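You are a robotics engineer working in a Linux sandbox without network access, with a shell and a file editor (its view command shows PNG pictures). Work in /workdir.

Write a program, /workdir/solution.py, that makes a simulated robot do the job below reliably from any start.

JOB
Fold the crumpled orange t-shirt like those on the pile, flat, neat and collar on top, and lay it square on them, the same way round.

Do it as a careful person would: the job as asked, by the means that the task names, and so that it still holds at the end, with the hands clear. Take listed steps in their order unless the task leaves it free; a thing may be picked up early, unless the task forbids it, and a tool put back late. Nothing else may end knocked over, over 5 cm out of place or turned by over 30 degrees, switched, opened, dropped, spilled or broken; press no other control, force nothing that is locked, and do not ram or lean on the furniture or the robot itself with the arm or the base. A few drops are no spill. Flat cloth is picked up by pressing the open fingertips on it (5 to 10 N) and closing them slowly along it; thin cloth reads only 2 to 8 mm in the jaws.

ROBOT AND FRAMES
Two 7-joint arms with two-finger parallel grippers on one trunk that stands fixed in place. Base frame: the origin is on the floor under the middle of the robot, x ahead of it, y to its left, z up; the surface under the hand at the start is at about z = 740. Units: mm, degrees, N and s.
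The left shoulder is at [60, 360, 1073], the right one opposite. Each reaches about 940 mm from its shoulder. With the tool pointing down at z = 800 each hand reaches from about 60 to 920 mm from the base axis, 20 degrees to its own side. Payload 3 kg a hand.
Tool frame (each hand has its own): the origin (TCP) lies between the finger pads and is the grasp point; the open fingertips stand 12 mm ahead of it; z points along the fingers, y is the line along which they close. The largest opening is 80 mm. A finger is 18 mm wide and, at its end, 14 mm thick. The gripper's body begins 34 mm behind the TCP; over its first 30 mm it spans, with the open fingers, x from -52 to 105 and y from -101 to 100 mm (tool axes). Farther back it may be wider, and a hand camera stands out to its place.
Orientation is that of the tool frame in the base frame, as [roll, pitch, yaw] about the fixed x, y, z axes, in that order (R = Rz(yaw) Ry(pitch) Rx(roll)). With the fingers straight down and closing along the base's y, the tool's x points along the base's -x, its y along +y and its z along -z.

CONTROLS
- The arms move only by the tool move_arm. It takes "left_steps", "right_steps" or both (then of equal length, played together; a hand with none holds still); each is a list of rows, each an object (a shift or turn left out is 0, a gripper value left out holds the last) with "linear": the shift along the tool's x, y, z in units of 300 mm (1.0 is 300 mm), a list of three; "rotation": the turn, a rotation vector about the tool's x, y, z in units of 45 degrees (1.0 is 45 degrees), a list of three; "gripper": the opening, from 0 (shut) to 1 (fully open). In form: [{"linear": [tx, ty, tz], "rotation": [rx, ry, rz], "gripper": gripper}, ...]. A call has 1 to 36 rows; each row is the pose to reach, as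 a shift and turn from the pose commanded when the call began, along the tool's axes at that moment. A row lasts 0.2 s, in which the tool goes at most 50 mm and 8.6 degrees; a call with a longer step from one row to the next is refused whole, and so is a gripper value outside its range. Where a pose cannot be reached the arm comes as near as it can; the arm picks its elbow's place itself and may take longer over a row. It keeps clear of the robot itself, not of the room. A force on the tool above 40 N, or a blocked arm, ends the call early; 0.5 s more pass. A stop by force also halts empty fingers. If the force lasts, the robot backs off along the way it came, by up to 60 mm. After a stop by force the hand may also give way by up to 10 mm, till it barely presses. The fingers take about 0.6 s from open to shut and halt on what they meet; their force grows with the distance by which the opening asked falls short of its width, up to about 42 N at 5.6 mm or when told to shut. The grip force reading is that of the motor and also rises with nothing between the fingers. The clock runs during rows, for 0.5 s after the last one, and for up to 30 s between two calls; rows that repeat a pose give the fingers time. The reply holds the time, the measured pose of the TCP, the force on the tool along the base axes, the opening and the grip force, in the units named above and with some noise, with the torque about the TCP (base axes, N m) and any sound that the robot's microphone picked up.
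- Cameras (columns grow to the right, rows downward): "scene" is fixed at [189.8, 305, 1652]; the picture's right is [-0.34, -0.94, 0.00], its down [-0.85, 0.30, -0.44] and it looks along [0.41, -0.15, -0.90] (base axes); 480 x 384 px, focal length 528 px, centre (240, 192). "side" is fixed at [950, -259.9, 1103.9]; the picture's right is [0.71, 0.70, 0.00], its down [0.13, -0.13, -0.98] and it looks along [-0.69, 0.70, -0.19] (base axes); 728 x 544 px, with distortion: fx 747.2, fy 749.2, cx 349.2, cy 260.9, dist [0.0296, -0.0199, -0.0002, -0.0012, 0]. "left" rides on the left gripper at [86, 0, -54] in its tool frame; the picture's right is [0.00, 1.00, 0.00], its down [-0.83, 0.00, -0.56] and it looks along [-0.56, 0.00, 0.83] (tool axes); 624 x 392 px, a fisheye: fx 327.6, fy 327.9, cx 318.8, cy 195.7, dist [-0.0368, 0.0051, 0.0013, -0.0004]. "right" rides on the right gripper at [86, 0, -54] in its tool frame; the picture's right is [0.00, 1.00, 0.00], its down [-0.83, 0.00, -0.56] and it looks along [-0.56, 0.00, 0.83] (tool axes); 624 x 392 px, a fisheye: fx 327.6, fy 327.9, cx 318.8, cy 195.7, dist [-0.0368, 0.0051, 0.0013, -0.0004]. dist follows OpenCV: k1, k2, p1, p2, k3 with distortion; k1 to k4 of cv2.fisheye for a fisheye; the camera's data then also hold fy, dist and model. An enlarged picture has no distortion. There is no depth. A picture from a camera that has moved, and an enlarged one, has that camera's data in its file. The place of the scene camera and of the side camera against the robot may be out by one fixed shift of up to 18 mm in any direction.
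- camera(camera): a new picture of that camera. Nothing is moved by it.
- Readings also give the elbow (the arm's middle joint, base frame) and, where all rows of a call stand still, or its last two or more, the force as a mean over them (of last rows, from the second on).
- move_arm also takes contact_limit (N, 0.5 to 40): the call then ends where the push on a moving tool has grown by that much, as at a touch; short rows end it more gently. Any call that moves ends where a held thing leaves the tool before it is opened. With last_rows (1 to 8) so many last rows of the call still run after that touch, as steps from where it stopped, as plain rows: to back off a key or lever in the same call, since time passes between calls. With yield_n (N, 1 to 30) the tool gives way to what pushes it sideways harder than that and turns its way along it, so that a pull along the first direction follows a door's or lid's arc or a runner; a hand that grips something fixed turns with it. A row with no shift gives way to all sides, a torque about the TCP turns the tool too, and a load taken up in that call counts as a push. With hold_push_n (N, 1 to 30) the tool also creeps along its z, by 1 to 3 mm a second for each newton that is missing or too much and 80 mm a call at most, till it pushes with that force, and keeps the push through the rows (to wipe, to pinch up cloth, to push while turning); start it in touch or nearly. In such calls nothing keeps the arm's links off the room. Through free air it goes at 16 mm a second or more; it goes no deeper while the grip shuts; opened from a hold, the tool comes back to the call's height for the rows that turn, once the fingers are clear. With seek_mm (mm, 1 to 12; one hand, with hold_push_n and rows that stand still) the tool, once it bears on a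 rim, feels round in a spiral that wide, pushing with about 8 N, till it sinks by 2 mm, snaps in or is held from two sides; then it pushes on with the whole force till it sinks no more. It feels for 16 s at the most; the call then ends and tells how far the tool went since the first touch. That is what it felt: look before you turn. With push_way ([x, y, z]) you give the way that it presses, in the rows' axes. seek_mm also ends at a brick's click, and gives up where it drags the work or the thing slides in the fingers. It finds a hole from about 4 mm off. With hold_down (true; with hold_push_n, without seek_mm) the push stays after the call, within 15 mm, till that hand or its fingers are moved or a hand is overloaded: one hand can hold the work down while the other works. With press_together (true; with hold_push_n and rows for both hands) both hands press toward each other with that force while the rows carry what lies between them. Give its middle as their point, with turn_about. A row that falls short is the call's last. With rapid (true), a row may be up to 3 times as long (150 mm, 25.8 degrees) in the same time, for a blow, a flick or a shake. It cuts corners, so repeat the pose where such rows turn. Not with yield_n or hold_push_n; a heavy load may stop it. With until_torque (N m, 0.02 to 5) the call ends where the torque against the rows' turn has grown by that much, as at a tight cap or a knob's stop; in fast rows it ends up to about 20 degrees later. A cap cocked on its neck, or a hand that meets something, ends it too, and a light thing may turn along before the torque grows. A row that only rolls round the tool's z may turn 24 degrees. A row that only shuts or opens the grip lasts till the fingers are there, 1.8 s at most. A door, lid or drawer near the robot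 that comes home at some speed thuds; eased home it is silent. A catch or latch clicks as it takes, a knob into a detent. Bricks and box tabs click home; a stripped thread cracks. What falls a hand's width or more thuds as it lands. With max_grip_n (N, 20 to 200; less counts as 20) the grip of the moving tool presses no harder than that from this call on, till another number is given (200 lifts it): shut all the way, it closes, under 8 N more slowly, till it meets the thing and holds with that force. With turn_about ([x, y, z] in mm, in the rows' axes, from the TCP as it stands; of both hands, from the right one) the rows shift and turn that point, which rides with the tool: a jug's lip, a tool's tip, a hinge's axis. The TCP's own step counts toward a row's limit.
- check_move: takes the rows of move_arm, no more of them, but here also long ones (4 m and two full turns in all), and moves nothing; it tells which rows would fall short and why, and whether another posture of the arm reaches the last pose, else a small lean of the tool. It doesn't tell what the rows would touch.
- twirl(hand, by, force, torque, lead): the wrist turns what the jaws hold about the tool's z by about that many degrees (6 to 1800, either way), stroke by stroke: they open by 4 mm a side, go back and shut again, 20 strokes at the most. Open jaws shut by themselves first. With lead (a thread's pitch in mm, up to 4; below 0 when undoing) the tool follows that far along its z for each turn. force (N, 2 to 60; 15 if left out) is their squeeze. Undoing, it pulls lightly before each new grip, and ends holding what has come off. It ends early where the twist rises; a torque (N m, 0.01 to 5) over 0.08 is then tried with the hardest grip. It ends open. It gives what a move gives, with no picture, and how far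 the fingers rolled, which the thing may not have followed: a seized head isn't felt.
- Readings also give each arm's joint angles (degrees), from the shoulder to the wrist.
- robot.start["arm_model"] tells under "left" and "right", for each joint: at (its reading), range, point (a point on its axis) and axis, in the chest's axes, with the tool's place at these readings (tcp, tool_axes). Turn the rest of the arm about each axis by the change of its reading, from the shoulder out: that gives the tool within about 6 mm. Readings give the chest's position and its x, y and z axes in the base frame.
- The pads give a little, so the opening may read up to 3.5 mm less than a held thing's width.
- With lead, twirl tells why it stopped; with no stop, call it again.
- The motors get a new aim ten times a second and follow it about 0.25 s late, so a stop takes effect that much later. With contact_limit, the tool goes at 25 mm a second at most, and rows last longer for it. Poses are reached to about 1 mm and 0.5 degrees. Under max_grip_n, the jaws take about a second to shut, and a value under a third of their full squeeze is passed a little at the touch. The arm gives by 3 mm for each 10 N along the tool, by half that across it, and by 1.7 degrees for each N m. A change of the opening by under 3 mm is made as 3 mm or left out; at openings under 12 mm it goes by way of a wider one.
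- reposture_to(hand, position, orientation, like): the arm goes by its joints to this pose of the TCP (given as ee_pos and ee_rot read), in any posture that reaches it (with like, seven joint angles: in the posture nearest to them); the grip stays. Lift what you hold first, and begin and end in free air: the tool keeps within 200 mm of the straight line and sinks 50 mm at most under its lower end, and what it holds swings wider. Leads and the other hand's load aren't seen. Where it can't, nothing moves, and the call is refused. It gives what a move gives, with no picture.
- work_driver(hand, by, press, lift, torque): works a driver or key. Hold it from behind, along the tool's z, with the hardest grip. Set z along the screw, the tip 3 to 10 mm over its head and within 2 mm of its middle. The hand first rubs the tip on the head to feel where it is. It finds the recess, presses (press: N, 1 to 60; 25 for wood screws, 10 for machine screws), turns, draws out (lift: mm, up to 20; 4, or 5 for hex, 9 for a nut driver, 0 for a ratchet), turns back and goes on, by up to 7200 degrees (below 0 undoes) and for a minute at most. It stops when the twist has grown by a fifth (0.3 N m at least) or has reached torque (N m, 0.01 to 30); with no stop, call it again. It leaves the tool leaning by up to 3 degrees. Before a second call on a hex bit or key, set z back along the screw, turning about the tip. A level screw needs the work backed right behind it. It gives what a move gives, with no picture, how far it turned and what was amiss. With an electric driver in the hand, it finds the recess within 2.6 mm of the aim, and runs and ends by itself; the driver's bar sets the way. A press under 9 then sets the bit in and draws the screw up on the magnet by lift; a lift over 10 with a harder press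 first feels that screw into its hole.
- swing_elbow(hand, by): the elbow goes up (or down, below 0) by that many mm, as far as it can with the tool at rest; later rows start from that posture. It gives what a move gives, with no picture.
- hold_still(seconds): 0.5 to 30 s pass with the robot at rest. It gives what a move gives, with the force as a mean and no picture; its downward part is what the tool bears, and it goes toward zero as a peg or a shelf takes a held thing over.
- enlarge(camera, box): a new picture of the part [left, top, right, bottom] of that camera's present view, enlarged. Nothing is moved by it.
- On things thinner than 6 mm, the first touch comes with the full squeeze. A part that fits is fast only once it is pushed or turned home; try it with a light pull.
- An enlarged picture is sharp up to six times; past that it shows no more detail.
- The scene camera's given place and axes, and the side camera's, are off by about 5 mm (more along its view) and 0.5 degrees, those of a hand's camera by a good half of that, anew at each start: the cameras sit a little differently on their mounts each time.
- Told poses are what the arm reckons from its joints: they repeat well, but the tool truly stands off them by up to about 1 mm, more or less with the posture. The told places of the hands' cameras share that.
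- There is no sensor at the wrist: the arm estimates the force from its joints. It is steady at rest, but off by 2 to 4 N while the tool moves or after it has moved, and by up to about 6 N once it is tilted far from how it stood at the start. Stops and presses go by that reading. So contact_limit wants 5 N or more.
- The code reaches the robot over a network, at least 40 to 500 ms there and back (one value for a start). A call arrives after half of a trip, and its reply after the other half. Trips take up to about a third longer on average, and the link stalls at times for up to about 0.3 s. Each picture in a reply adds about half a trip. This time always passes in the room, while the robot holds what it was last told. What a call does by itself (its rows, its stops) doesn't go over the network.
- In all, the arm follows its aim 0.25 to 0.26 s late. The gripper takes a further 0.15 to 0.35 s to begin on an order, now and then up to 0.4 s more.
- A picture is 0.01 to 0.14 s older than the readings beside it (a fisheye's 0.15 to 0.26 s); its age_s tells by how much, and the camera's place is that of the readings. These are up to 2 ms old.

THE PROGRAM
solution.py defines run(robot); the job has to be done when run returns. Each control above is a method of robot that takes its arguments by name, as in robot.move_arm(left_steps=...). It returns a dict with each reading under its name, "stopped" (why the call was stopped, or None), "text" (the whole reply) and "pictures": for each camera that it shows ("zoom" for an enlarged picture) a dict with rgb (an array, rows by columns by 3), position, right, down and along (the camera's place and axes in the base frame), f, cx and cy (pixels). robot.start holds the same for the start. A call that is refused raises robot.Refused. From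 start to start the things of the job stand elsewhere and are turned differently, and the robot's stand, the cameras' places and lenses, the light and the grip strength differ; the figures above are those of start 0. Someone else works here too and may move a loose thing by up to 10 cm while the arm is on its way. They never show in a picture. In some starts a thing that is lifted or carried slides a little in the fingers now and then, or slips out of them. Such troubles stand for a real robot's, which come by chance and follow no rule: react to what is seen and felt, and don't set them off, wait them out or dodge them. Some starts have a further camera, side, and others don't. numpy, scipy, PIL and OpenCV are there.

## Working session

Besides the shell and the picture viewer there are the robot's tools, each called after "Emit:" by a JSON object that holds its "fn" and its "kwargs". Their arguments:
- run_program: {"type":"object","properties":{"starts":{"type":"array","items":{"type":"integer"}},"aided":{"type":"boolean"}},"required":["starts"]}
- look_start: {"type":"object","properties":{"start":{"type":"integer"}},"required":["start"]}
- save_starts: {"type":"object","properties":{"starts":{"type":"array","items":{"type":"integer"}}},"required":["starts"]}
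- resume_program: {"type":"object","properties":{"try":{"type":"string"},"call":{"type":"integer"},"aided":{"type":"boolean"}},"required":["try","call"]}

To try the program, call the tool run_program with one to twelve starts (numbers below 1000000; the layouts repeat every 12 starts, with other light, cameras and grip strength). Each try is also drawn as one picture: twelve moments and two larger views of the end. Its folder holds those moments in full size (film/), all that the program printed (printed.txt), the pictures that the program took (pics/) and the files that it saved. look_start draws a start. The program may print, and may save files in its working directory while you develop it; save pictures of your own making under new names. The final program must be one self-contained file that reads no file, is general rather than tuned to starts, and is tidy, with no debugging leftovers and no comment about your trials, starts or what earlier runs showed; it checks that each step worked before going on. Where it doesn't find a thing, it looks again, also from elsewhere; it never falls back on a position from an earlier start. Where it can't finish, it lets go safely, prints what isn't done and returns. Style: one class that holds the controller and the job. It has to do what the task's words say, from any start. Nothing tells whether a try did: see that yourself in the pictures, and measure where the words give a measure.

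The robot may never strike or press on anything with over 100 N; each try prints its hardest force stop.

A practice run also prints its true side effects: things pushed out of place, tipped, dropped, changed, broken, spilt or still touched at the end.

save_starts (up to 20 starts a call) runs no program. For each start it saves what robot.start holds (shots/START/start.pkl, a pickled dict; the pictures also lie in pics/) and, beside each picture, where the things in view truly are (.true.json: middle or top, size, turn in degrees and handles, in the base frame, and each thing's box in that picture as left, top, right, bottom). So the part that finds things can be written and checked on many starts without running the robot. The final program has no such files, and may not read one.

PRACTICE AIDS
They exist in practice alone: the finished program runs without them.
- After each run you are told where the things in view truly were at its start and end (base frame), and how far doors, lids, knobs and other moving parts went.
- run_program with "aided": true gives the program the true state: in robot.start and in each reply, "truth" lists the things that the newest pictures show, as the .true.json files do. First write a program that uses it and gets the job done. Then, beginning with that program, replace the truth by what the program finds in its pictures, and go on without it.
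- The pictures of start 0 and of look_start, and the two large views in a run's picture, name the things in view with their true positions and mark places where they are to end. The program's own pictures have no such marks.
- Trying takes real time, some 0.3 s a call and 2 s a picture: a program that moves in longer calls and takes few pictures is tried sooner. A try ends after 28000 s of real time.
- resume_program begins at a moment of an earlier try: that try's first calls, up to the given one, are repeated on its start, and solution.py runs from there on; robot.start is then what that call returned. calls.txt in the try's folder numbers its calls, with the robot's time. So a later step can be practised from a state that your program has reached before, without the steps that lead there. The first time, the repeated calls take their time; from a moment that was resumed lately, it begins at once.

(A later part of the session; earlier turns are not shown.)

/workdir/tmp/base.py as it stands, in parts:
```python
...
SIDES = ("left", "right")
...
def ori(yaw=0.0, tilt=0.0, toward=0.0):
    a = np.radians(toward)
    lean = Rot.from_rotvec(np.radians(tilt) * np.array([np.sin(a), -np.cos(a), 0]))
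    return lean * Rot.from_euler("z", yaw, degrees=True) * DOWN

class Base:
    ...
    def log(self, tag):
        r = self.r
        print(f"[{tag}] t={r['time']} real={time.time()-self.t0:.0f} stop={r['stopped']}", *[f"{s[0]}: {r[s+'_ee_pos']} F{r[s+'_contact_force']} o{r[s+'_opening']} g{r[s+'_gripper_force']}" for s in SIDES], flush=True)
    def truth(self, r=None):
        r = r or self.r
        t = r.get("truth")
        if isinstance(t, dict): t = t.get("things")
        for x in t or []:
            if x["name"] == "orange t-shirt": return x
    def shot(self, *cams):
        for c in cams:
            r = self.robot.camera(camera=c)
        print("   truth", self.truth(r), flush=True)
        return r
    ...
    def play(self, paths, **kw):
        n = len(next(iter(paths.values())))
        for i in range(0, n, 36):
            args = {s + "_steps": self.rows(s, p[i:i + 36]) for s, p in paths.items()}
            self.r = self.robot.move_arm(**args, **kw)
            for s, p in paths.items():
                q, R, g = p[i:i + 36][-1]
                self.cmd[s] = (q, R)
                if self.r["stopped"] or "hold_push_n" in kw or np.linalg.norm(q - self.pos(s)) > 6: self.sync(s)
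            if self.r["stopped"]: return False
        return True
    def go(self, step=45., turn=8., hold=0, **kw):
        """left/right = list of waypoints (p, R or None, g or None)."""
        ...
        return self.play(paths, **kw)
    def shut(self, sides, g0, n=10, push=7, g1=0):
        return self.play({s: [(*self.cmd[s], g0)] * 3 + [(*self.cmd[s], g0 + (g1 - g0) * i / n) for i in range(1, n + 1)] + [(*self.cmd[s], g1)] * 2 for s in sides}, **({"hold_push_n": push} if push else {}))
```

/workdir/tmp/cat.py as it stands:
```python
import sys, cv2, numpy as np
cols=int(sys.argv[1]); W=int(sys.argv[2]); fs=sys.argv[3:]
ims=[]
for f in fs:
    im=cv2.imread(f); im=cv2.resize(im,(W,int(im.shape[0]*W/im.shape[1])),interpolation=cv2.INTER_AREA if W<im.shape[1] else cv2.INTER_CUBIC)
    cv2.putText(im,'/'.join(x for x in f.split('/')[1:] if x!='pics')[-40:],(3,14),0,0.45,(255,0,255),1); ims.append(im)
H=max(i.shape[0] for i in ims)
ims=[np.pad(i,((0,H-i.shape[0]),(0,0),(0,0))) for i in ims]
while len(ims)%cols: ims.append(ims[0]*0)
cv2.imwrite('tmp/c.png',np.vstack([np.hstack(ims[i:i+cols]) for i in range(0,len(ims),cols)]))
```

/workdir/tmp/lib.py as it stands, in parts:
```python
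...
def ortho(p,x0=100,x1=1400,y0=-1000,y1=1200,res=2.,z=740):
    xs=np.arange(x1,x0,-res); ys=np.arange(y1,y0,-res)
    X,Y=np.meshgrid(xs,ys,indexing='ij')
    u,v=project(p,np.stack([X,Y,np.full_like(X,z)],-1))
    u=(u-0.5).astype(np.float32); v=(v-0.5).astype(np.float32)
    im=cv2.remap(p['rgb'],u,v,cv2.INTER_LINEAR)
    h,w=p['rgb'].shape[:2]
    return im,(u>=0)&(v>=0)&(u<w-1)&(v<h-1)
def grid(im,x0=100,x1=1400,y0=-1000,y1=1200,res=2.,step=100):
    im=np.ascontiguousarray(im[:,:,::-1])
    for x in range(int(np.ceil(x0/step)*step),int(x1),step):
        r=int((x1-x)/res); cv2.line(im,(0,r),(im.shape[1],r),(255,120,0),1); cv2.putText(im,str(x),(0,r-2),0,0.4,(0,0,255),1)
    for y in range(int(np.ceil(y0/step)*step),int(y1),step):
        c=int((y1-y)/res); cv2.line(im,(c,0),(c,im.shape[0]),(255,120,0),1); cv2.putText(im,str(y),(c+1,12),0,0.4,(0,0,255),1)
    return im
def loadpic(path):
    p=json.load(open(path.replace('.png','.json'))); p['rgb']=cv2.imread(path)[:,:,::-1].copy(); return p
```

View /workdir/tmp/c.png

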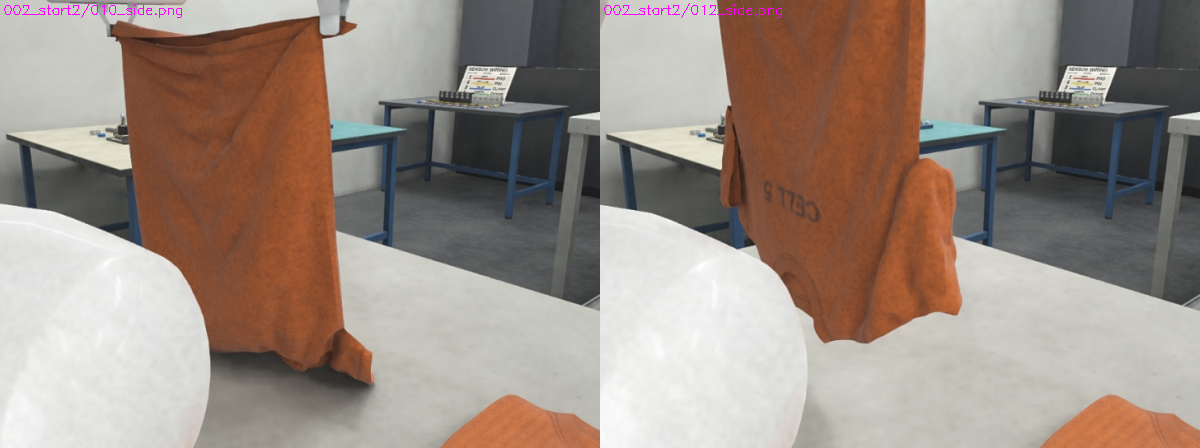

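```bash
cd /workdir; python3 - <<'E'
s=open('tmp/base.py').read()
i=s.index('    def shut')
s=s[:i]+'''    def shut(self, sides, g0, n=3, push=7):
        ok = self.play({s: [(*self.cmd[s], g0)] * 3 + [(*self.cmd[s], g0 * (1 - i / n)) for i in range(1, n + 1)] for s in sides}, **({"hold_push_n": push} if push else {}))
        if not ok:
            self.log("shut stopped")
            self.play({s: [(*self.cmd[s], 0)] for s in sides})
    def tr(self):
        t = self.truth()
        if t: print("    ", t["own_corners"], t["neck"], t["lies_open"], t["top_z"], {k: v for k, v in t.items() if k not in ("own_corners", "neck", "lies_open", "top_z", "name")}, flush=True)
'''
open('tmp/base.py','w').write(s)
E
cat > tmp/e2.py <<'E'

def run(robot):
    b = Base(robot)
    T = b.truth()
    cr, cl = np.array(T["own_corners"][0]), np.array(T["own_corners"][1])
    u = (cl - cr); u[2] = 0; u /= np.linalg.norm(u); v = np.array([u[1], -u[0], 0]); a = np.degrees(np.arctan2(v[1], v[0]))
    gl = cl + 22 * v - 25 * u; gr = cr - 12 * v + 25 * u
    b.go(left=[([gl[0], gl[1], 800], ori(45 + a), 60), ([gl[0], gl[1], 758],)], right=[([gr[0], gr[1], 800], ori(-70 + a), 60), ([gr[0], gr[1], 758],)]); b.log("down")
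    b.shut(SIDES, 60); b.log("shut")
    yc = 150
    b.go(left=[([gl[0], gl[1], 860],), ([600, yc + 220, 1300], ori(90)), ([650, yc + 225, 1450], ori(90, 40))], right=[([gr[0], gr[1], 860],), ([600, yc - 220, 1300], ori(-90)), ([650, yc - 225, 1450], ori(-90, 40))]); b.log("lift"); b.tr()
    b.go(left=([850, yc + 225, 1440], ori(90, 70)), right=([850, yc - 225, 1440], ori(-90, 70)), hold=3); b.log("out"); b.tr()
    b.shot("side", "left", "right")
    b.go(left=[([850, yc + 225, 1390],), ([300, yc + 225, 800], ori(90)), ([290, yc + 225, 765],)], right=[([850, yc - 225, 1390],), ([300, yc - 225, 800], ori(-90)), ([290, yc - 225, 765],)]); b.log("laid"); b.tr()
    b.go(left=(None, None, 50), right=(None, None, 50))
    b.go(left=[([290, yc + 225, 860],), ([560, yc + 330, 1200], ori(0, -25))], right=[([290, yc - 225, 860],), ([560, yc - 330, 1200], ori(0, -25))]); b.log("up"); b.tr()
    b.shot("side", "left", "right", "scene")
E
cat tmp/base.py tmp/e2.py > solution.py
```

```text
(no output)
```

Emit:
{"fn": "run_program", "kwargs": {"starts": [7,9], "aided": true}}

```text
start 7: the program ran to its end; ended at 31 s after 14 calls; force stops 0; side effects: none; picture: runs/003_start7/film.png
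truly, at the start (base frame, mm): orange t-shirt middle [528.0, 51.0, 768.0], its own corners (two of the hem, then the upper outer ends) [[512.0, -179.0, 745.0], [301.0, 210.0, 742.0], [625.0, 113.0, 745.0], [621.0, 37.0, 741.0]], the middle of its top edge [581.0, 93.0, 779.0], 27% lying open; folded orange t-shirt middle [480.0, -394.0, 769.0], turned -89.0 degrees; folded orange t-shirt middle [486.0, -402.0, 749.0], turned -91.0 degrees
truly, at the end (base frame, mm): orange t-shirt middle [592.0, 168.0, 745.0], its own corners (two of the hem, then the upper outer ends) [[269.0, -89.0, 755.0], [264.0, 377.0, 715.0], [751.0, 393.0, 741.0], [744.0, -127.0, 742.0]], the middle of its top edge [885.0, 184.0, 745.0], 86% lying open; folded orange t-shirt middle [480.0, -394.0, 769.0], turned -89.0 degrees; folded orange t-shirt middle [486.0, -402.0, 749.0], turned -91.0 degrees

[shut] t=11.2 real=49 stop=None l: [333.1, 198.3, 754.8] F[0.7, -0.2, 7.3] o5.7 g23.9 r: [490.7, -162.2, 753.4] F[-1.5, 1.1, 6.8] o4.6 g7.7
[lift] t=16.3 real=80 stop=None l: [653.9, 374.6, 1446.6] F[-0.6, 0.3, -0.8] o5.5 g24.0 r: [651.7, -72.8, 1445.6] F[0.1, 2.0, -0.9] o4.6 g7.5
     [[654.0, -97.0, 1444.0], [663.0, 375.0, 1428.0], [680.0, 427.0, 927.0], [702.0, -99.0, 916.0]] [668.0, 181.0, 814.0] 0.09 1454.0 {'centre': [667.0, 165.0, 1119.0], 'corners': [[736.0, 437.0, 924.0], [655.0, 416.0, 937.0], [654.0, -97.0, 1444.0], [697.0, -109.0, 925.0]]}
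[out] t=18.8 real=93 stop=None l: [853.1, 373.9, 1434.6] F[-1.0, 1.3, -0.7] o5.3 g24.2 r: [851.1, -72.8, 1435.1] F[0.4, 2.4, -2.5] o4.6 g7.1
     [[854.0, -96.0, 1434.0], [870.0, 373.0, 1421.0], [847.0, 407.0, 924.0], [846.0, -104.0, 898.0]] [860.0, 194.0, 806.0] 0.1 1442.0 {'centre': [859.0, 169.0, 1110.0], 'corners': [[879.0, 457.0, 916.0], [869.0, 462.0, 922.0], [815.0, -100.0, 908.0], [868.0, -89.0, 905.0]]}
   truth {'name': 'orange t-shirt', 'centre': [870.0, 169.0, 1111.0], 'corners': [[923.0, 452.0, 918.0], [900.0, 448.0, 944.0], [842.0, -101.0, 907.0], [876.0, -100.0, 907.0]], 'top_z': 1442.0, 'own_corners': [[854.0, -96.0, 1434.0], [869.0, 374.0, 1422.0], [878.0, 412.0, 924.0], [873.0, -100.0, 898.0]], 'lies_open': 0.1, 'neck': [875.0, 194.0, 806.0]}
[laid] t=26.3 real=138 stop=None l: [289.1, 375.3, 765.5] F[0.9, 0.1, 1.2] o4.8 g24.0 r: [288.7, -75.1, 762.4] F[-1.6, -0.1, 0.5] o4.6 g6.7
     [[290.0, -97.0, 760.0], [283.0, 375.0, 746.0], [751.0, 393.0, 741.0], [744.0, -127.0, 742.0]] [885.0, 184.0, 745.0] 0.83 777.0 {'centre': [592.0, 168.0, 746.0], 'corners': [[735.0, -137.0, 741.0], [813.0, 437.0, 742.0], [288.0, 383.0, 753.0], [290.0, -97.0, 760.0]]}
[up] t=29.3 real=150 stop=None l: [289.8, 375.0, 791.9] F[0.5, 0.6, 2.0] o50.2 g0.0 r: [289.2, -75.3, 793.6] F[0.0, 0.2, 0.1] o50.4 g0.0
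     [[269.0, -89.0, 755.0], [264.0, 377.0, 715.0], [751.0, 393.0, 741.0], [744.0, -127.0, 742.0]] [885.0, 184.0, 745.0] 0.86 770.0 {'centre': [592.0, 168.0, 745.0], 'corners': [[814.0, -55.0, 751.0], [813.0, 437.0, 742.0], [263.0, 380.0, 727.0], [269.0, -89.0, 755.0]]}
   truth {'name': 'orange t-shirt', 'centre': [592.0, 168.0, 745.0], 'corners': [[814.0, -55.0, 751.0], [813.0, 437.0, 742.0], [263.0, 380.0, 727.0], [269.0, -89.0, 755.0]], 'top_z': 770.0, 'own_corners': [[269.0, -89.0, 755.0], [264.0, 377.0, 715.0], [751.0, 393.0, 741.0], [744.0, -127.0, 742.0]], 'lies_open': 0.86, 'neck': [885.0, 184.0, 745.0]}

start 9: the program ran to its end; ended at 30 s after 14 calls; force stops 0; side effects: none; picture: runs/003_start9/film.png
truly, at the start (base frame, mm): orange t-shirt middle [533.0, 46.0, 768.0], its own corners (two of the hem, then the upper outer ends) [[505.0, -183.0, 745.0], [314.0, 216.0, 742.0], [633.0, 102.0, 745.0], [626.0, 27.0, 741.0]], the middle of its top edge [588.0, 85.0, 779.0], 27% lying open; folded orange t-shirt middle [480.0, -394.0, 769.0], turned -89.0 degrees; folded orange t-shirt middle [486.0, -402.0, 749.0], turned -91.0 degrees
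truly, at the end (base frame, mm): orange t-shirt middle [584.0, 166.0, 745.0], its own corners (two of the hem, then the upper outer ends) [[252.0, -73.0, 699.0], [258.0, 380.0, 722.0], [754.0, 397.0, 741.0], [733.0, -134.0, 744.0]], the middle of its top edge [882.0, 183.0, 743.0], 86% lying open; folded orange t-shirt middle [480.0, -394.0, 769.0], turned -89.0 degrees; folded orange t-shirt middle [486.0, -402.0, 749.0], turned -91.0 degrees
.8 real=31 stop=None l: [344.8, 203.3, 754.4] F[-0.4, -1.2, 6.7] o5.0 g21.3 r: [483.9, -165.4, 753.6] F[-1.0, -0.2, 7.8] o4.3 g21.5
[lift] t=12.6 real=63 stop=None l: [654.4, 373.1, 1445.5] F[-2.1, -1.9, 1.3] o4.8 g21.6 r: [651.3, -70.2, 1445.7] F[-1.0, 1.7, 1.2] o4.1 g20.9
     [[656.0, -97.0, 1441.0], [664.0, 375.0, 1431.0], [679.0, 425.0, 925.0], [707.0, -94.0, 920.0]] [678.0, 177.0, 814.0] 0.1 1457.0 {'centre': [669.0, 165.0, 1120.0], 'corners': [[732.0, 440.0, 922.0], [662.0, 419.0, 943.0], [656.0, -97.0, 1441.0], [704.0, -105.0, 930.0]]}
[out] t=15.0 real=73 stop=None l: [850.1, 374.1, 1440.6] F[-1.4, -2.4, -1.0] o4.8 g21.0 r: [850.1, -74.8, 1440.2] F[-1.3, 2.1, 0.0] o4.1 g20.7
     [[855.0, -101.0, 1439.0], [866.0, 375.0, 1431.0], [836.0, 407.0, 930.0], [854.0, -104.0, 911.0]] [854.0, 190.0, 815.0] 0.1 1447.0 {'centre': [855.0, 168.0, 1120.0], 'corners': [[867.0, 456.0, 921.0], [856.0, 461.0, 928.0], [822.0, -104.0, 921.0], [857.0, -104.0, 919.0]]}
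   truth {'name': 'orange t-shirt', 'centre': [862.0, 169.0, 1120.0], 'corners': [[918.0, 452.0, 928.0], [851.0, 417.0, 947.0], [854.0, -105.0, 920.0], [880.0, -105.0, 921.0]], 'top_z': 1447.0, 'own_corners': [[855.0, -100.0, 1438.0], [866.0, 375.0, 1431.0], [868.0, 424.0, 930.0], [885.0, -96.0, 911.0]], 'lies_open': 0.09, 'neck': [859.0, 190.0, 814.0]}
[laid] t=22.4 real=113 stop=None l: [290.8, 375.1, 764.2] F[-0.2, -1.7, 0.9] o4.6 g20.5 r: [291.1, -74.6, 765.3] F[-0.6, 1.3, 0.9] o4.1 g20.6
     [[292.0, -99.0, 762.0], [288.0, 377.0, 745.0], [754.0, 397.0, 741.0], [734.0, -134.0, 742.0]] [882.0, 183.0, 743.0] 0.83 778.0 {'centre': [586.0, 165.0, 746.0], 'corners': [[791.0, -78.0, 746.0], [808.0, 438.0, 748.0], [290.0, 389.0, 762.0], [292.0, -99.0, 762.0]]}
[up] t=28.4 real=141 stop=None l: [317.0, 385.5, 891.7] F[0.1, -0.5, -1.9] o49.7 g0.1 r: [335.5, -93.4, 916.8] F[-0.8, 0.5, 0.3] o49.7 g0.0
     [[251.0, -73.0, 699.0], [258.0, 380.0, 722.0], [754.0, 397.0, 741.0], [733.0, -134.0, 744.0]] [882.0, 183.0, 743.0] 0.86 776.0 {'centre': [584.0, 166.0, 745.0], 'corners': [[791.0, -78.0, 746.0], [808.0, 438.0, 748.0], [257.0, 386.0, 732.0], [251.0, -73.0, 699.0]]}
   truth {'name': 'orange t-shirt', 'centre': [584.0, 166.0, 745.0], 'corners': [[791.0, -78.0, 746.0], [808.0, 438.0, 748.0], [257.0, 386.0, 732.0], [252.0, -73.0, 699.0]], 'top_z': 776.0, 'own_corners': [[252.0, -73.0, 699.0], [258.0, 380.0, 722.0], [754.0, 397.0, 741.0], [733.0, -134.0, 744.0]], 'lies_open': 0.86, 'neck': [882.0, 183.0, 743.0]}
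```

```bash
cd /workdir; ls runs runs/*7/pics; cut -c1-260 runs/*start7/printed.txt;  cut -c1-160 runs/*start9/printed.txt | grep real
```

```text
runs:
002_start2
003_start7
003_start9

runs/003_start7/pics:
000_left.json
000_left.png
000_right.json
000_right.png
000_scene.json
000_scene.png
000_side.json
000_side.png
007_side.json
007_side.png
008_left.json
008_left.png
009_right.json
009_right.png
014_side.json
014_side.png
015_left.json
015_left.png
016_right.json
016_right.png
017_scene.json
017_scene.png
[down] t=3.1 real=3 stop=None l: [332.1, 198.0, 758.1] F[-0.7, -0.4, -0.5] o60.1 g0.1 r: [489.4, -163.4, 757.9] F[-1.0, 0.7, -1.4] o60.1 g0.0
[shut] t=11.2 real=49 stop=None l: [333.1, 198.3, 754.8] F[0.7, -0.2, 7.3] o5.7 g23.9 r: [490.7, -162.2, 753.4] F[-1.5, 1.1, 6.8] o4.6 g7.7
[lift] t=16.3 real=80 stop=None l: [653.9, 374.6, 1446.6] F[-0.6, 0.3, -0.8] o5.5 g24.0 r: [651.7, -72.8, 1445.6] F[0.1, 2.0, -0.9] o4.6 g7.5
     [[654.0, -97.0, 1444.0], [663.0, 375.0, 1428.0], [680.0, 427.0, 927.0], [702.0, -99.0, 916.0]] [668.0, 181.0, 814.0] 0.09 1454.0 {'centre': [667.0, 165.0, 1119.0], 'corners': [[736.0, 437.0, 924.0], [655.0, 416.0, 937.0], [654.0, -97.0, 1444.0], [697.0, -
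[out] t=18.8 real=93 stop=None l: [853.1, 373.9, 1434.6] F[-1.0, 1.3, -0.7] o5.3 g24.2 r: [851.1, -72.8, 1435.1] F[0.4, 2.4, -2.5] o4.6 g7.1
     [[854.0, -96.0, 1434.0], [870.0, 373.0, 1421.0], [847.0, 407.0, 924.0], [846.0, -104.0, 898.0]] [860.0, 194.0, 806.0] 0.1 1442.0 {'centre': [859.0, 169.0, 1110.0], 'corners': [[879.0, 457.0, 916.0], [869.0, 462.0, 922.0], [815.0, -100.0, 908.0], [868.0, -
   truth {'name': 'orange t-shirt', 'centre': [870.0, 169.0, 1111.0], 'corners': [[923.0, 452.0, 918.0], [900.0, 448.0, 944.0], [842.0, -101.0, 907.0], [876.0, -100.0, 907.0]], 'top_z': 1442.0, 'own_corners': [[854.0, -96.0, 1434.0], [869.0, 374.0, 1422.0], [8
[laid] t=26.3 real=138 stop=None l: [289.1, 375.3, 765.5] F[0.9, 0.1, 1.2] o4.8 g24.0 r: [288.7, -75.1, 762.4] F[-1.6, -0.1, 0.5] o4.6 g6.7
     [[290.0, -97.0, 760.0], [283.0, 375.0, 746.0], [751.0, 393.0, 741.0], [744.0, -127.0, 742.0]] [885.0, 184.0, 745.0] 0.83 777.0 {'centre': [592.0, 168.0, 746.0], 'corners': [[735.0, -137.0, 741.0], [813.0, 437.0, 742.0], [288.0, 383.0, 753.0], [290.0, -97.
[up] t=29.3 real=150 stop=None l: [289.8, 375.0, 791.9] F[0.5, 0.6, 2.0] o50.2 g0.0 r: [289.2, -75.3, 793.6] F[0.0, 0.2, 0.1] o50.4 g0.0
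     [[269.0, -89.0, 755.0], [264.0, 377.0, 715.0], [751.0, 393.0, 741.0], [744.0, -127.0, 742.0]] [885.0, 184.0, 745.0] 0.86 770.0 {'centre': [592.0, 168.0, 745.0], 'corners': [[814.0, -55.0, 751.0], [813.0, 437.0, 742.0], [263.0, 380.0, 727.0], [269.0, -89.0
   truth {'name': 'orange t-shirt', 'centre': [592.0, 168.0, 745.0], 'corners': [[814.0, -55.0, 751.0], [813.0, 437.0, 742.0], [263.0, 380.0, 727.0], [269.0, -89.0, 755.0]], 'top_z': 770.0, 'own_corners': [[269.0, -89.0, 755.0], [264.0, 377.0, 715.0], [751.0, 
[down] t=2.9 real=4 stop=None l: [344.3, 204.0, 757.3] F[-1.6, 0.4, 0.3] o60.0 g0.1 r: [482.7, -165.8, 758.2] F[0.0, 0.3, 0.1] o60.0 g0.0
[shut] t=7.8 real=31 stop=None l: [344.8, 203.3, 754.4] F[-0.4, -1.2, 6.7] o5.0 g21.3 r: [483.9, -165.4, 753.6] F[-1.0, -0.2, 7.8] o4.3 g21.5
[lift] t=12.6 real=63 stop=None l: [654.4, 373.1, 1445.5] F[-2.1, -1.9, 1.3] o4.8 g21.6 r: [651.3, -70.2, 1445.7] F[-1.0, 1.7, 1.2] o4.1 g20.9
[out] t=15.0 real=73 stop=None l: [850.1, 374.1, 1440.6] F[-1.4, -2.4, -1.0] o4.8 g21.0 r: [850.1, -74.8, 1440.2] F[-1.3, 2.1, 0.0] o4.1 g20.7
[laid] t=22.4 real=113 stop=None l: [290.8, 375.1, 764.2] F[-0.2, -1.7, 0.9] o4.6 g20.5 r: [291.1, -74.6, 765.3] F[-0.6, 1.3, 0.9] o4.1 g20.6
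[up] t=28.4 real=141 stop=None l: [317.0, 385.5, 891.7] F[0.1, -0.5, -1.9] o49.7 g0.1 r: [335.5, -93.4, 916.8] F[-0.8, 0.5, 0.3] o49.7 g0.0
```

```bash
cd /workdir; python3 tmp/cat.py 3 520 runs/003_start7/pics/0{07_side,08_left,09_right,14_side,17_scene}.png runs/003_start9/pics/0{07_side,14_side,17_scene,15_left}.png
```

```text
[ WARN:0@0.083] global loadsave.cpp:275 findDecoder imread_('runs/003_start9/pics/014_side.png'): can't open/read file: check file path/integrity
Traceback (most recent call last):
  File "/workdir/tmp/cat.py", line 5, in <module>
    im=cv2.imread(f); im=cv2.resize(im,(W,int(im.shape[0]*W/im.shape[1])),interpolation=cv2.INTER_AREA if W<im.shape[1] else cv2.INTER_CUBIC)
                                              ^^^^^^^^
AttributeError: 'NoneType' object has no attribute 'shape'
```

View /workdir/tmp/c.png

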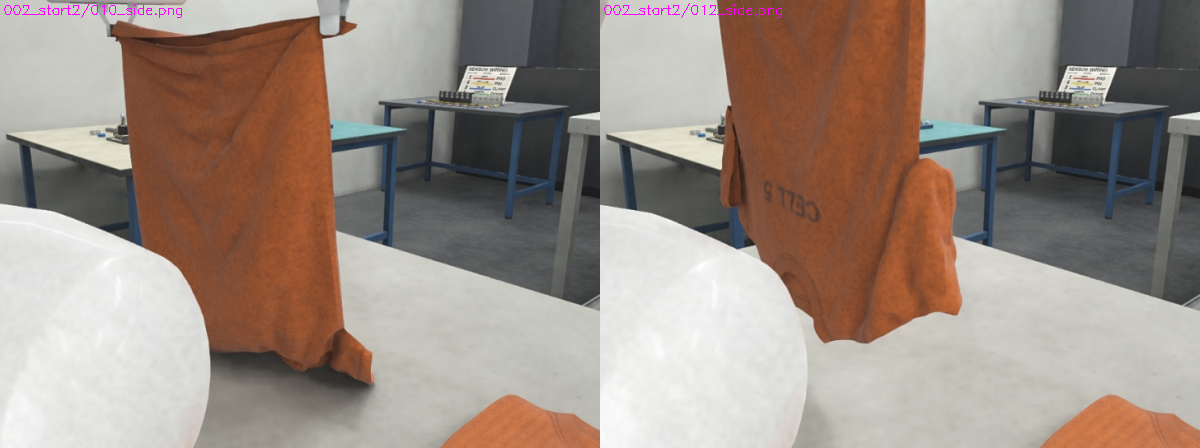

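```bash
cd /workdir; ls runs/003_start9/pics/*.png;  python3 tmp/cat.py 3 520 runs/003_start7/pics/0{07_side,08_left,09_right,14_side,17_scene}.png runs/003_start9/pics/0{0[5-9]_side,1?_side,1?_scene,1?_left}.png
```

```text
runs/003_start9/pics/000_left.png
runs/003_start9/pics/000_right.png
runs/003_start9/pics/000_scene.png
runs/003_start9/pics/000_side.png
runs/003_start9/pics/007_side.png
runs/003_start9/pics/008_left.png
runs/003_start9/pics/009_right.png
runs/003_start9/pics/015_side.png
runs/003_start9/pics/016_left.png
runs/003_start9/pics/017_right.png
runs/003_start9/pics/018_scene.png
```

View /workdir/tmp/c.png

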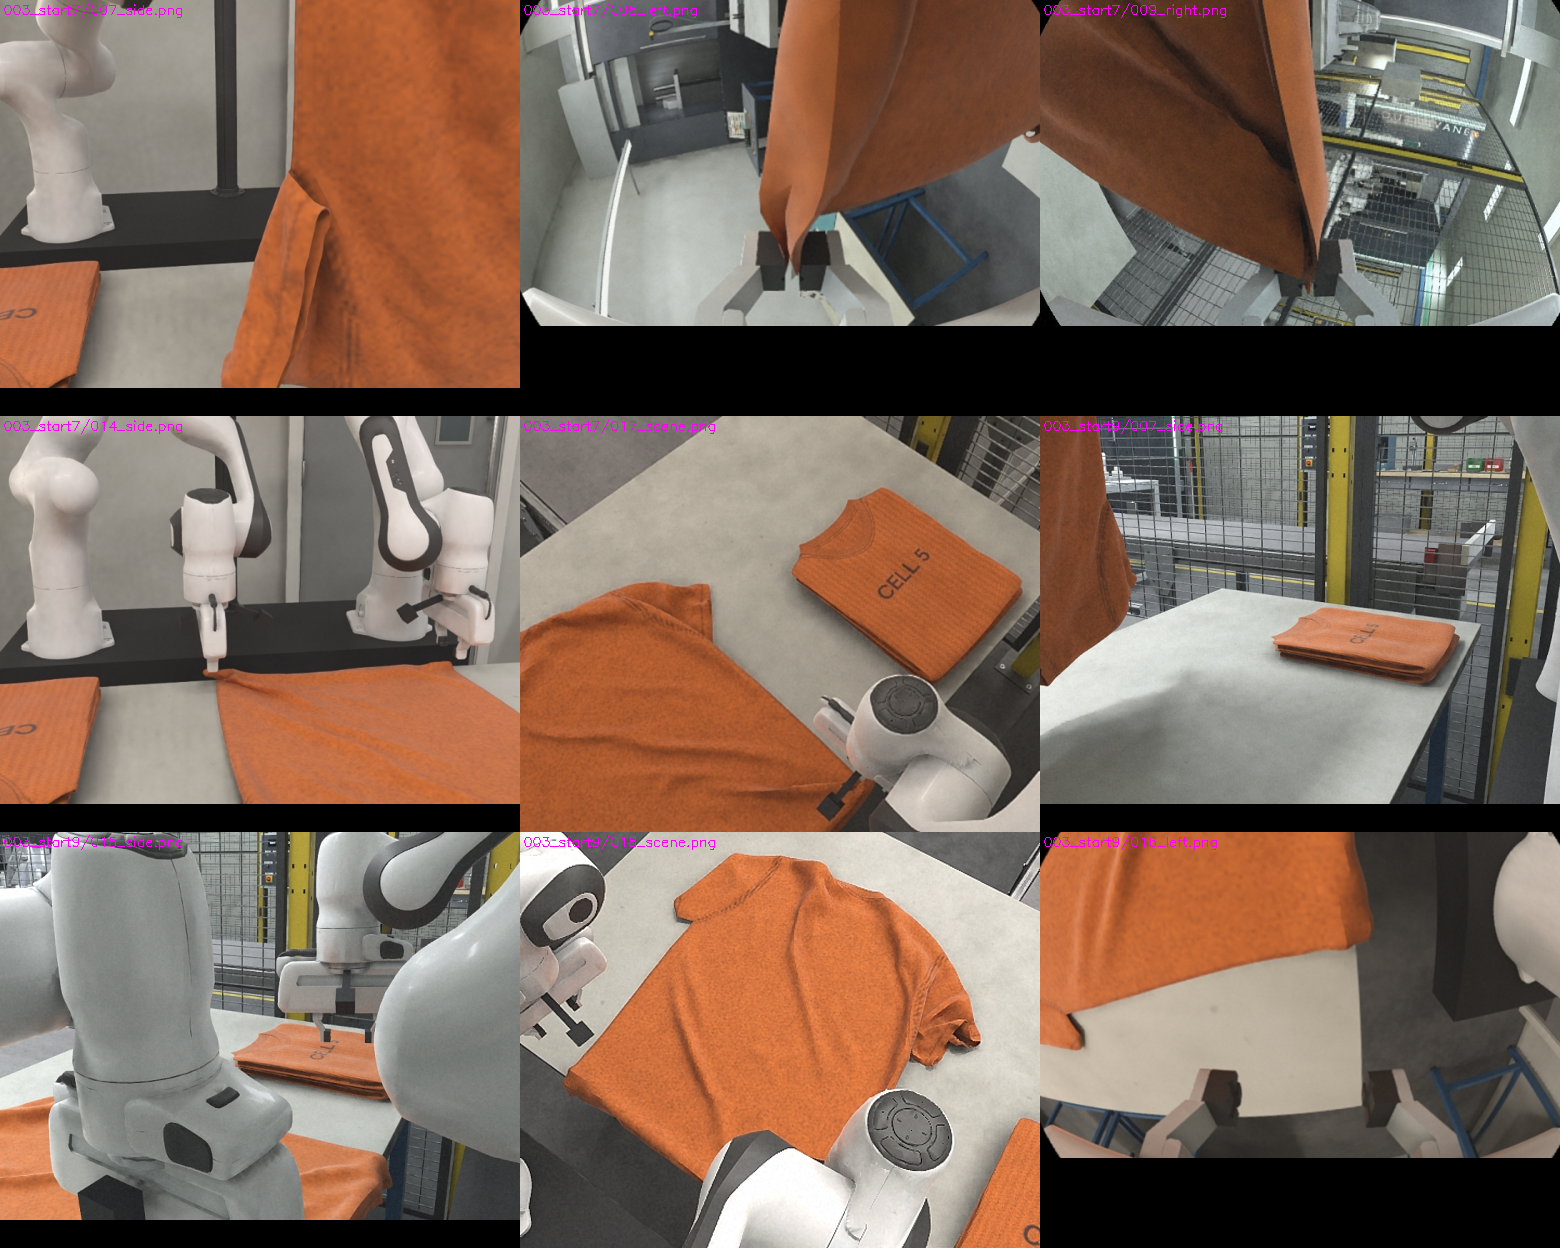

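```bash
cd /workdir; cat > tmp/o2.py <<'E'
import sys; sys.path.insert(0,'tmp')
from lib import *
kw=dict(x0=200,x1=1050,y0=-300,y1=650,res=1.)
p=loadpic('runs/003_start9/pics/018_scene.png')
im,ok=ortho(p,z=745,**kw)
cv2.imwrite('tmp/o.png',grid(im,**kw))
E
python3 tmp/o2.py; cat runs/003_start7/calls.txt
```

```text
1 3.1 s move_arm
2 11.2 s move_arm
3 16.3 s move_arm
4 18.8 s move_arm
5 19.1 s camera
6 19.8 s camera
7 20.3 s camera
8 26.3 s move_arm
9 27.9 s move_arm
10 29.3 s move_arm
11 29.7 s camera
12 30.1 s camera
13 30.7 s camera
14 31.1 s camera
```

View /workdir/tmp/o.png

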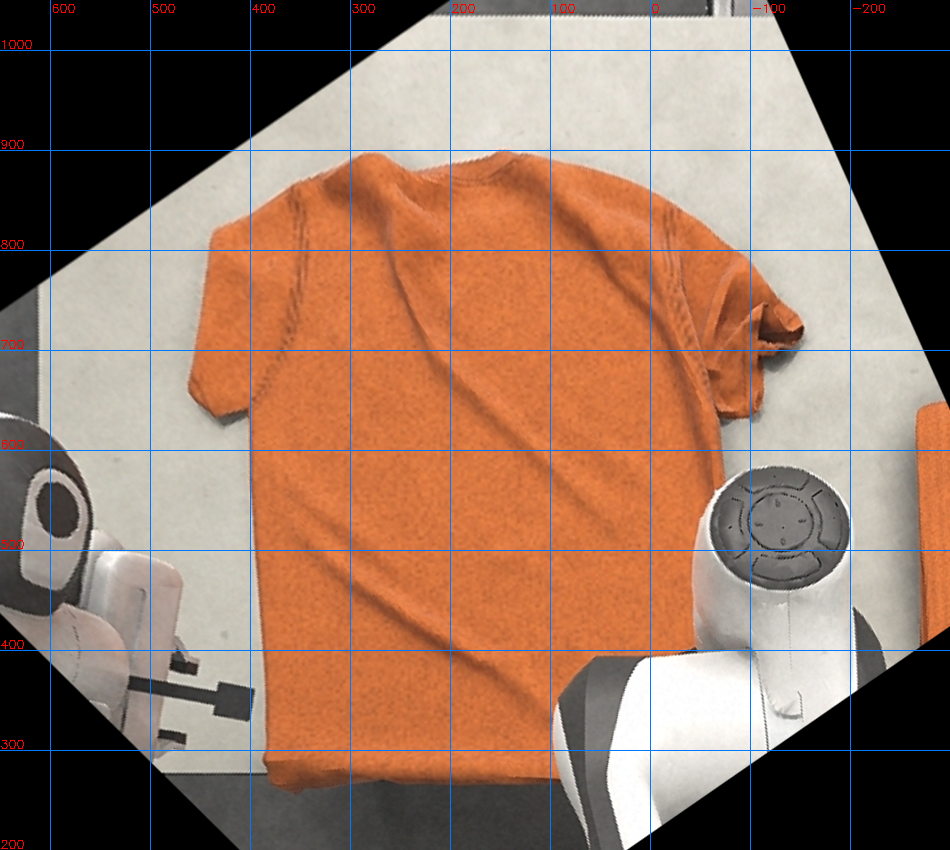

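```bash
cd /workdir
cat >> tmp/base.py <<'E'

SH = {"left": np.array([60., 360, 1073]), "right": np.array([60., -360, 1073])}
def auto(side, p, yaw, lo=275, hi=700):
    d = np.asarray(p, float) - SH[side]; r = np.hypot(d[0], d[1])
    t = np.radians(np.array(sorted(np.arange(-50, 91, 1.0), key=abs)))
    w = np.hypot(r - 207.6 * np.sin(t) - 88 * np.cos(t), d[2] + 207.6 * np.cos(t) - 88 * np.sin(t))
    bad = np.maximum(0, np.maximum(lo - w, w - hi))
    return ori(yaw, np.degrees(t[np.argmin(bad)]), np.degrees(np.arctan2(d[1], d[0])))
def W(side, p, yaw, g=None, **kw): return (np.array(p, float), auto(side, p, yaw, **kw), g)
def line(side, a, b, yaw, n=4):
    a = np.array(a, float); b = np.array(b, float)
    return [W(side, a + (b - a) * i / n, yaw) for i in range(1, n + 1)]
E
python3 - <<'E'
s=open('/workdir/tmp/base.py').read()
s=s.replace('''            for s, p in paths.items():
                q, R, g = p[i:i + 36][-1]
''','''            tail = self.r["text"].split("chest axes")[1].split("\\n")[1:]
            if tail and any(tail): print("   !!", tail)
            for s, p in paths.items():
                q, R, g = p[i:i + 36][-1]
''')
open('/workdir/tmp/base.py','w').write(s)
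E
cat > tmp/e3.py <<'E'

def run(robot):
    b = Base(robot)
    T = b.truth()
    pile = [x for x in (b.r["truth"]["things"] if isinstance(b.r["truth"], dict) else b.r["truth"]) if x["name"].startswith("folded")][0]["centre"]
    py = pile[1]
    ym = T["centre"][1]
    b.go(left=([430, ym + 150, 1290], ori(0, -15), 80), right=([430, ym - 350, 1290], ori(0, -15), 80)); b.log("look")
    b.shot("left", "right")
    r = robot.enlarge(camera="left", box=[100, 0, 500, 280]); print({k: (v if k != "rgb" else v.shape) for k, v in r["pictures"]["zoom"].items()})
    T = b.truth(r)
    cr, cl = np.array(T["own_corners"][0]), np.array(T["own_corners"][1])
    u = (cl - cr); u[2] = 0; u /= np.linalg.norm(u); v = np.array([u[1], -u[0], 0]); a = np.degrees(np.arctan2(v[1], v[0]))
    gl = cl + 15 * v - 25 * u; gr = cr - 12 * v + 20 * u
    b.go(left=[([gl[0], gl[1], 860], ori(70 + a), 60)], right=[([gr[0], gr[1], 860], ori(-70 + a), 60)]); b.log("hover"); b.tr()
    b.shot("left", "right")
    b.go(left=([gl[0], gl[1], 756],), right=([gr[0], gr[1], 756],), step=30); b.tr()
    b.shut(SIDES, 60); b.log("shut")
    yc = max(py + 450, 80)
    xf = 60 + np.sqrt(850 ** 2 - (yc - 228 + 360) ** 2)
    b.go(left=[([gl[0], gl[1], 860],), W("left", [xf - 100, yc + 222, 1300], 90), W("left", [xf, yc + 228, 1440], 90)], right=[([gr[0], gr[1], 860],), W("right", [xf - 100, yc - 222, 1300], -90), W("right", [xf, yc - 228, 1440], -90)]); b.log("lift"); b.tr()
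    xe = 300; ze = 1390 - (xf - xe) - 40
    b.go(left=[W("left", [xf, yc + 228, 1390], 90)] + line("left", [xf, yc + 228, 1390], [xe, yc + 228, ze], 90), right=[W("right", [xf, yc - 228, 1390], -90)] + line("right", [xf, yc - 228, 1390], [xe, yc - 228, ze], -90)); b.log("laid"); b.tr()
    b.go(left=(None, None, 80))
    b.go(left=[W("left", [xe + 30, yc + 260, ze + 100], 90), ([430, yc + 100, 1290], ori(0, -15))]); b.log("up"); b.tr()
    b.shot("left")
E
cat tmp/base.py tmp/e3.py > solution.py
```

```text
(no output)
```

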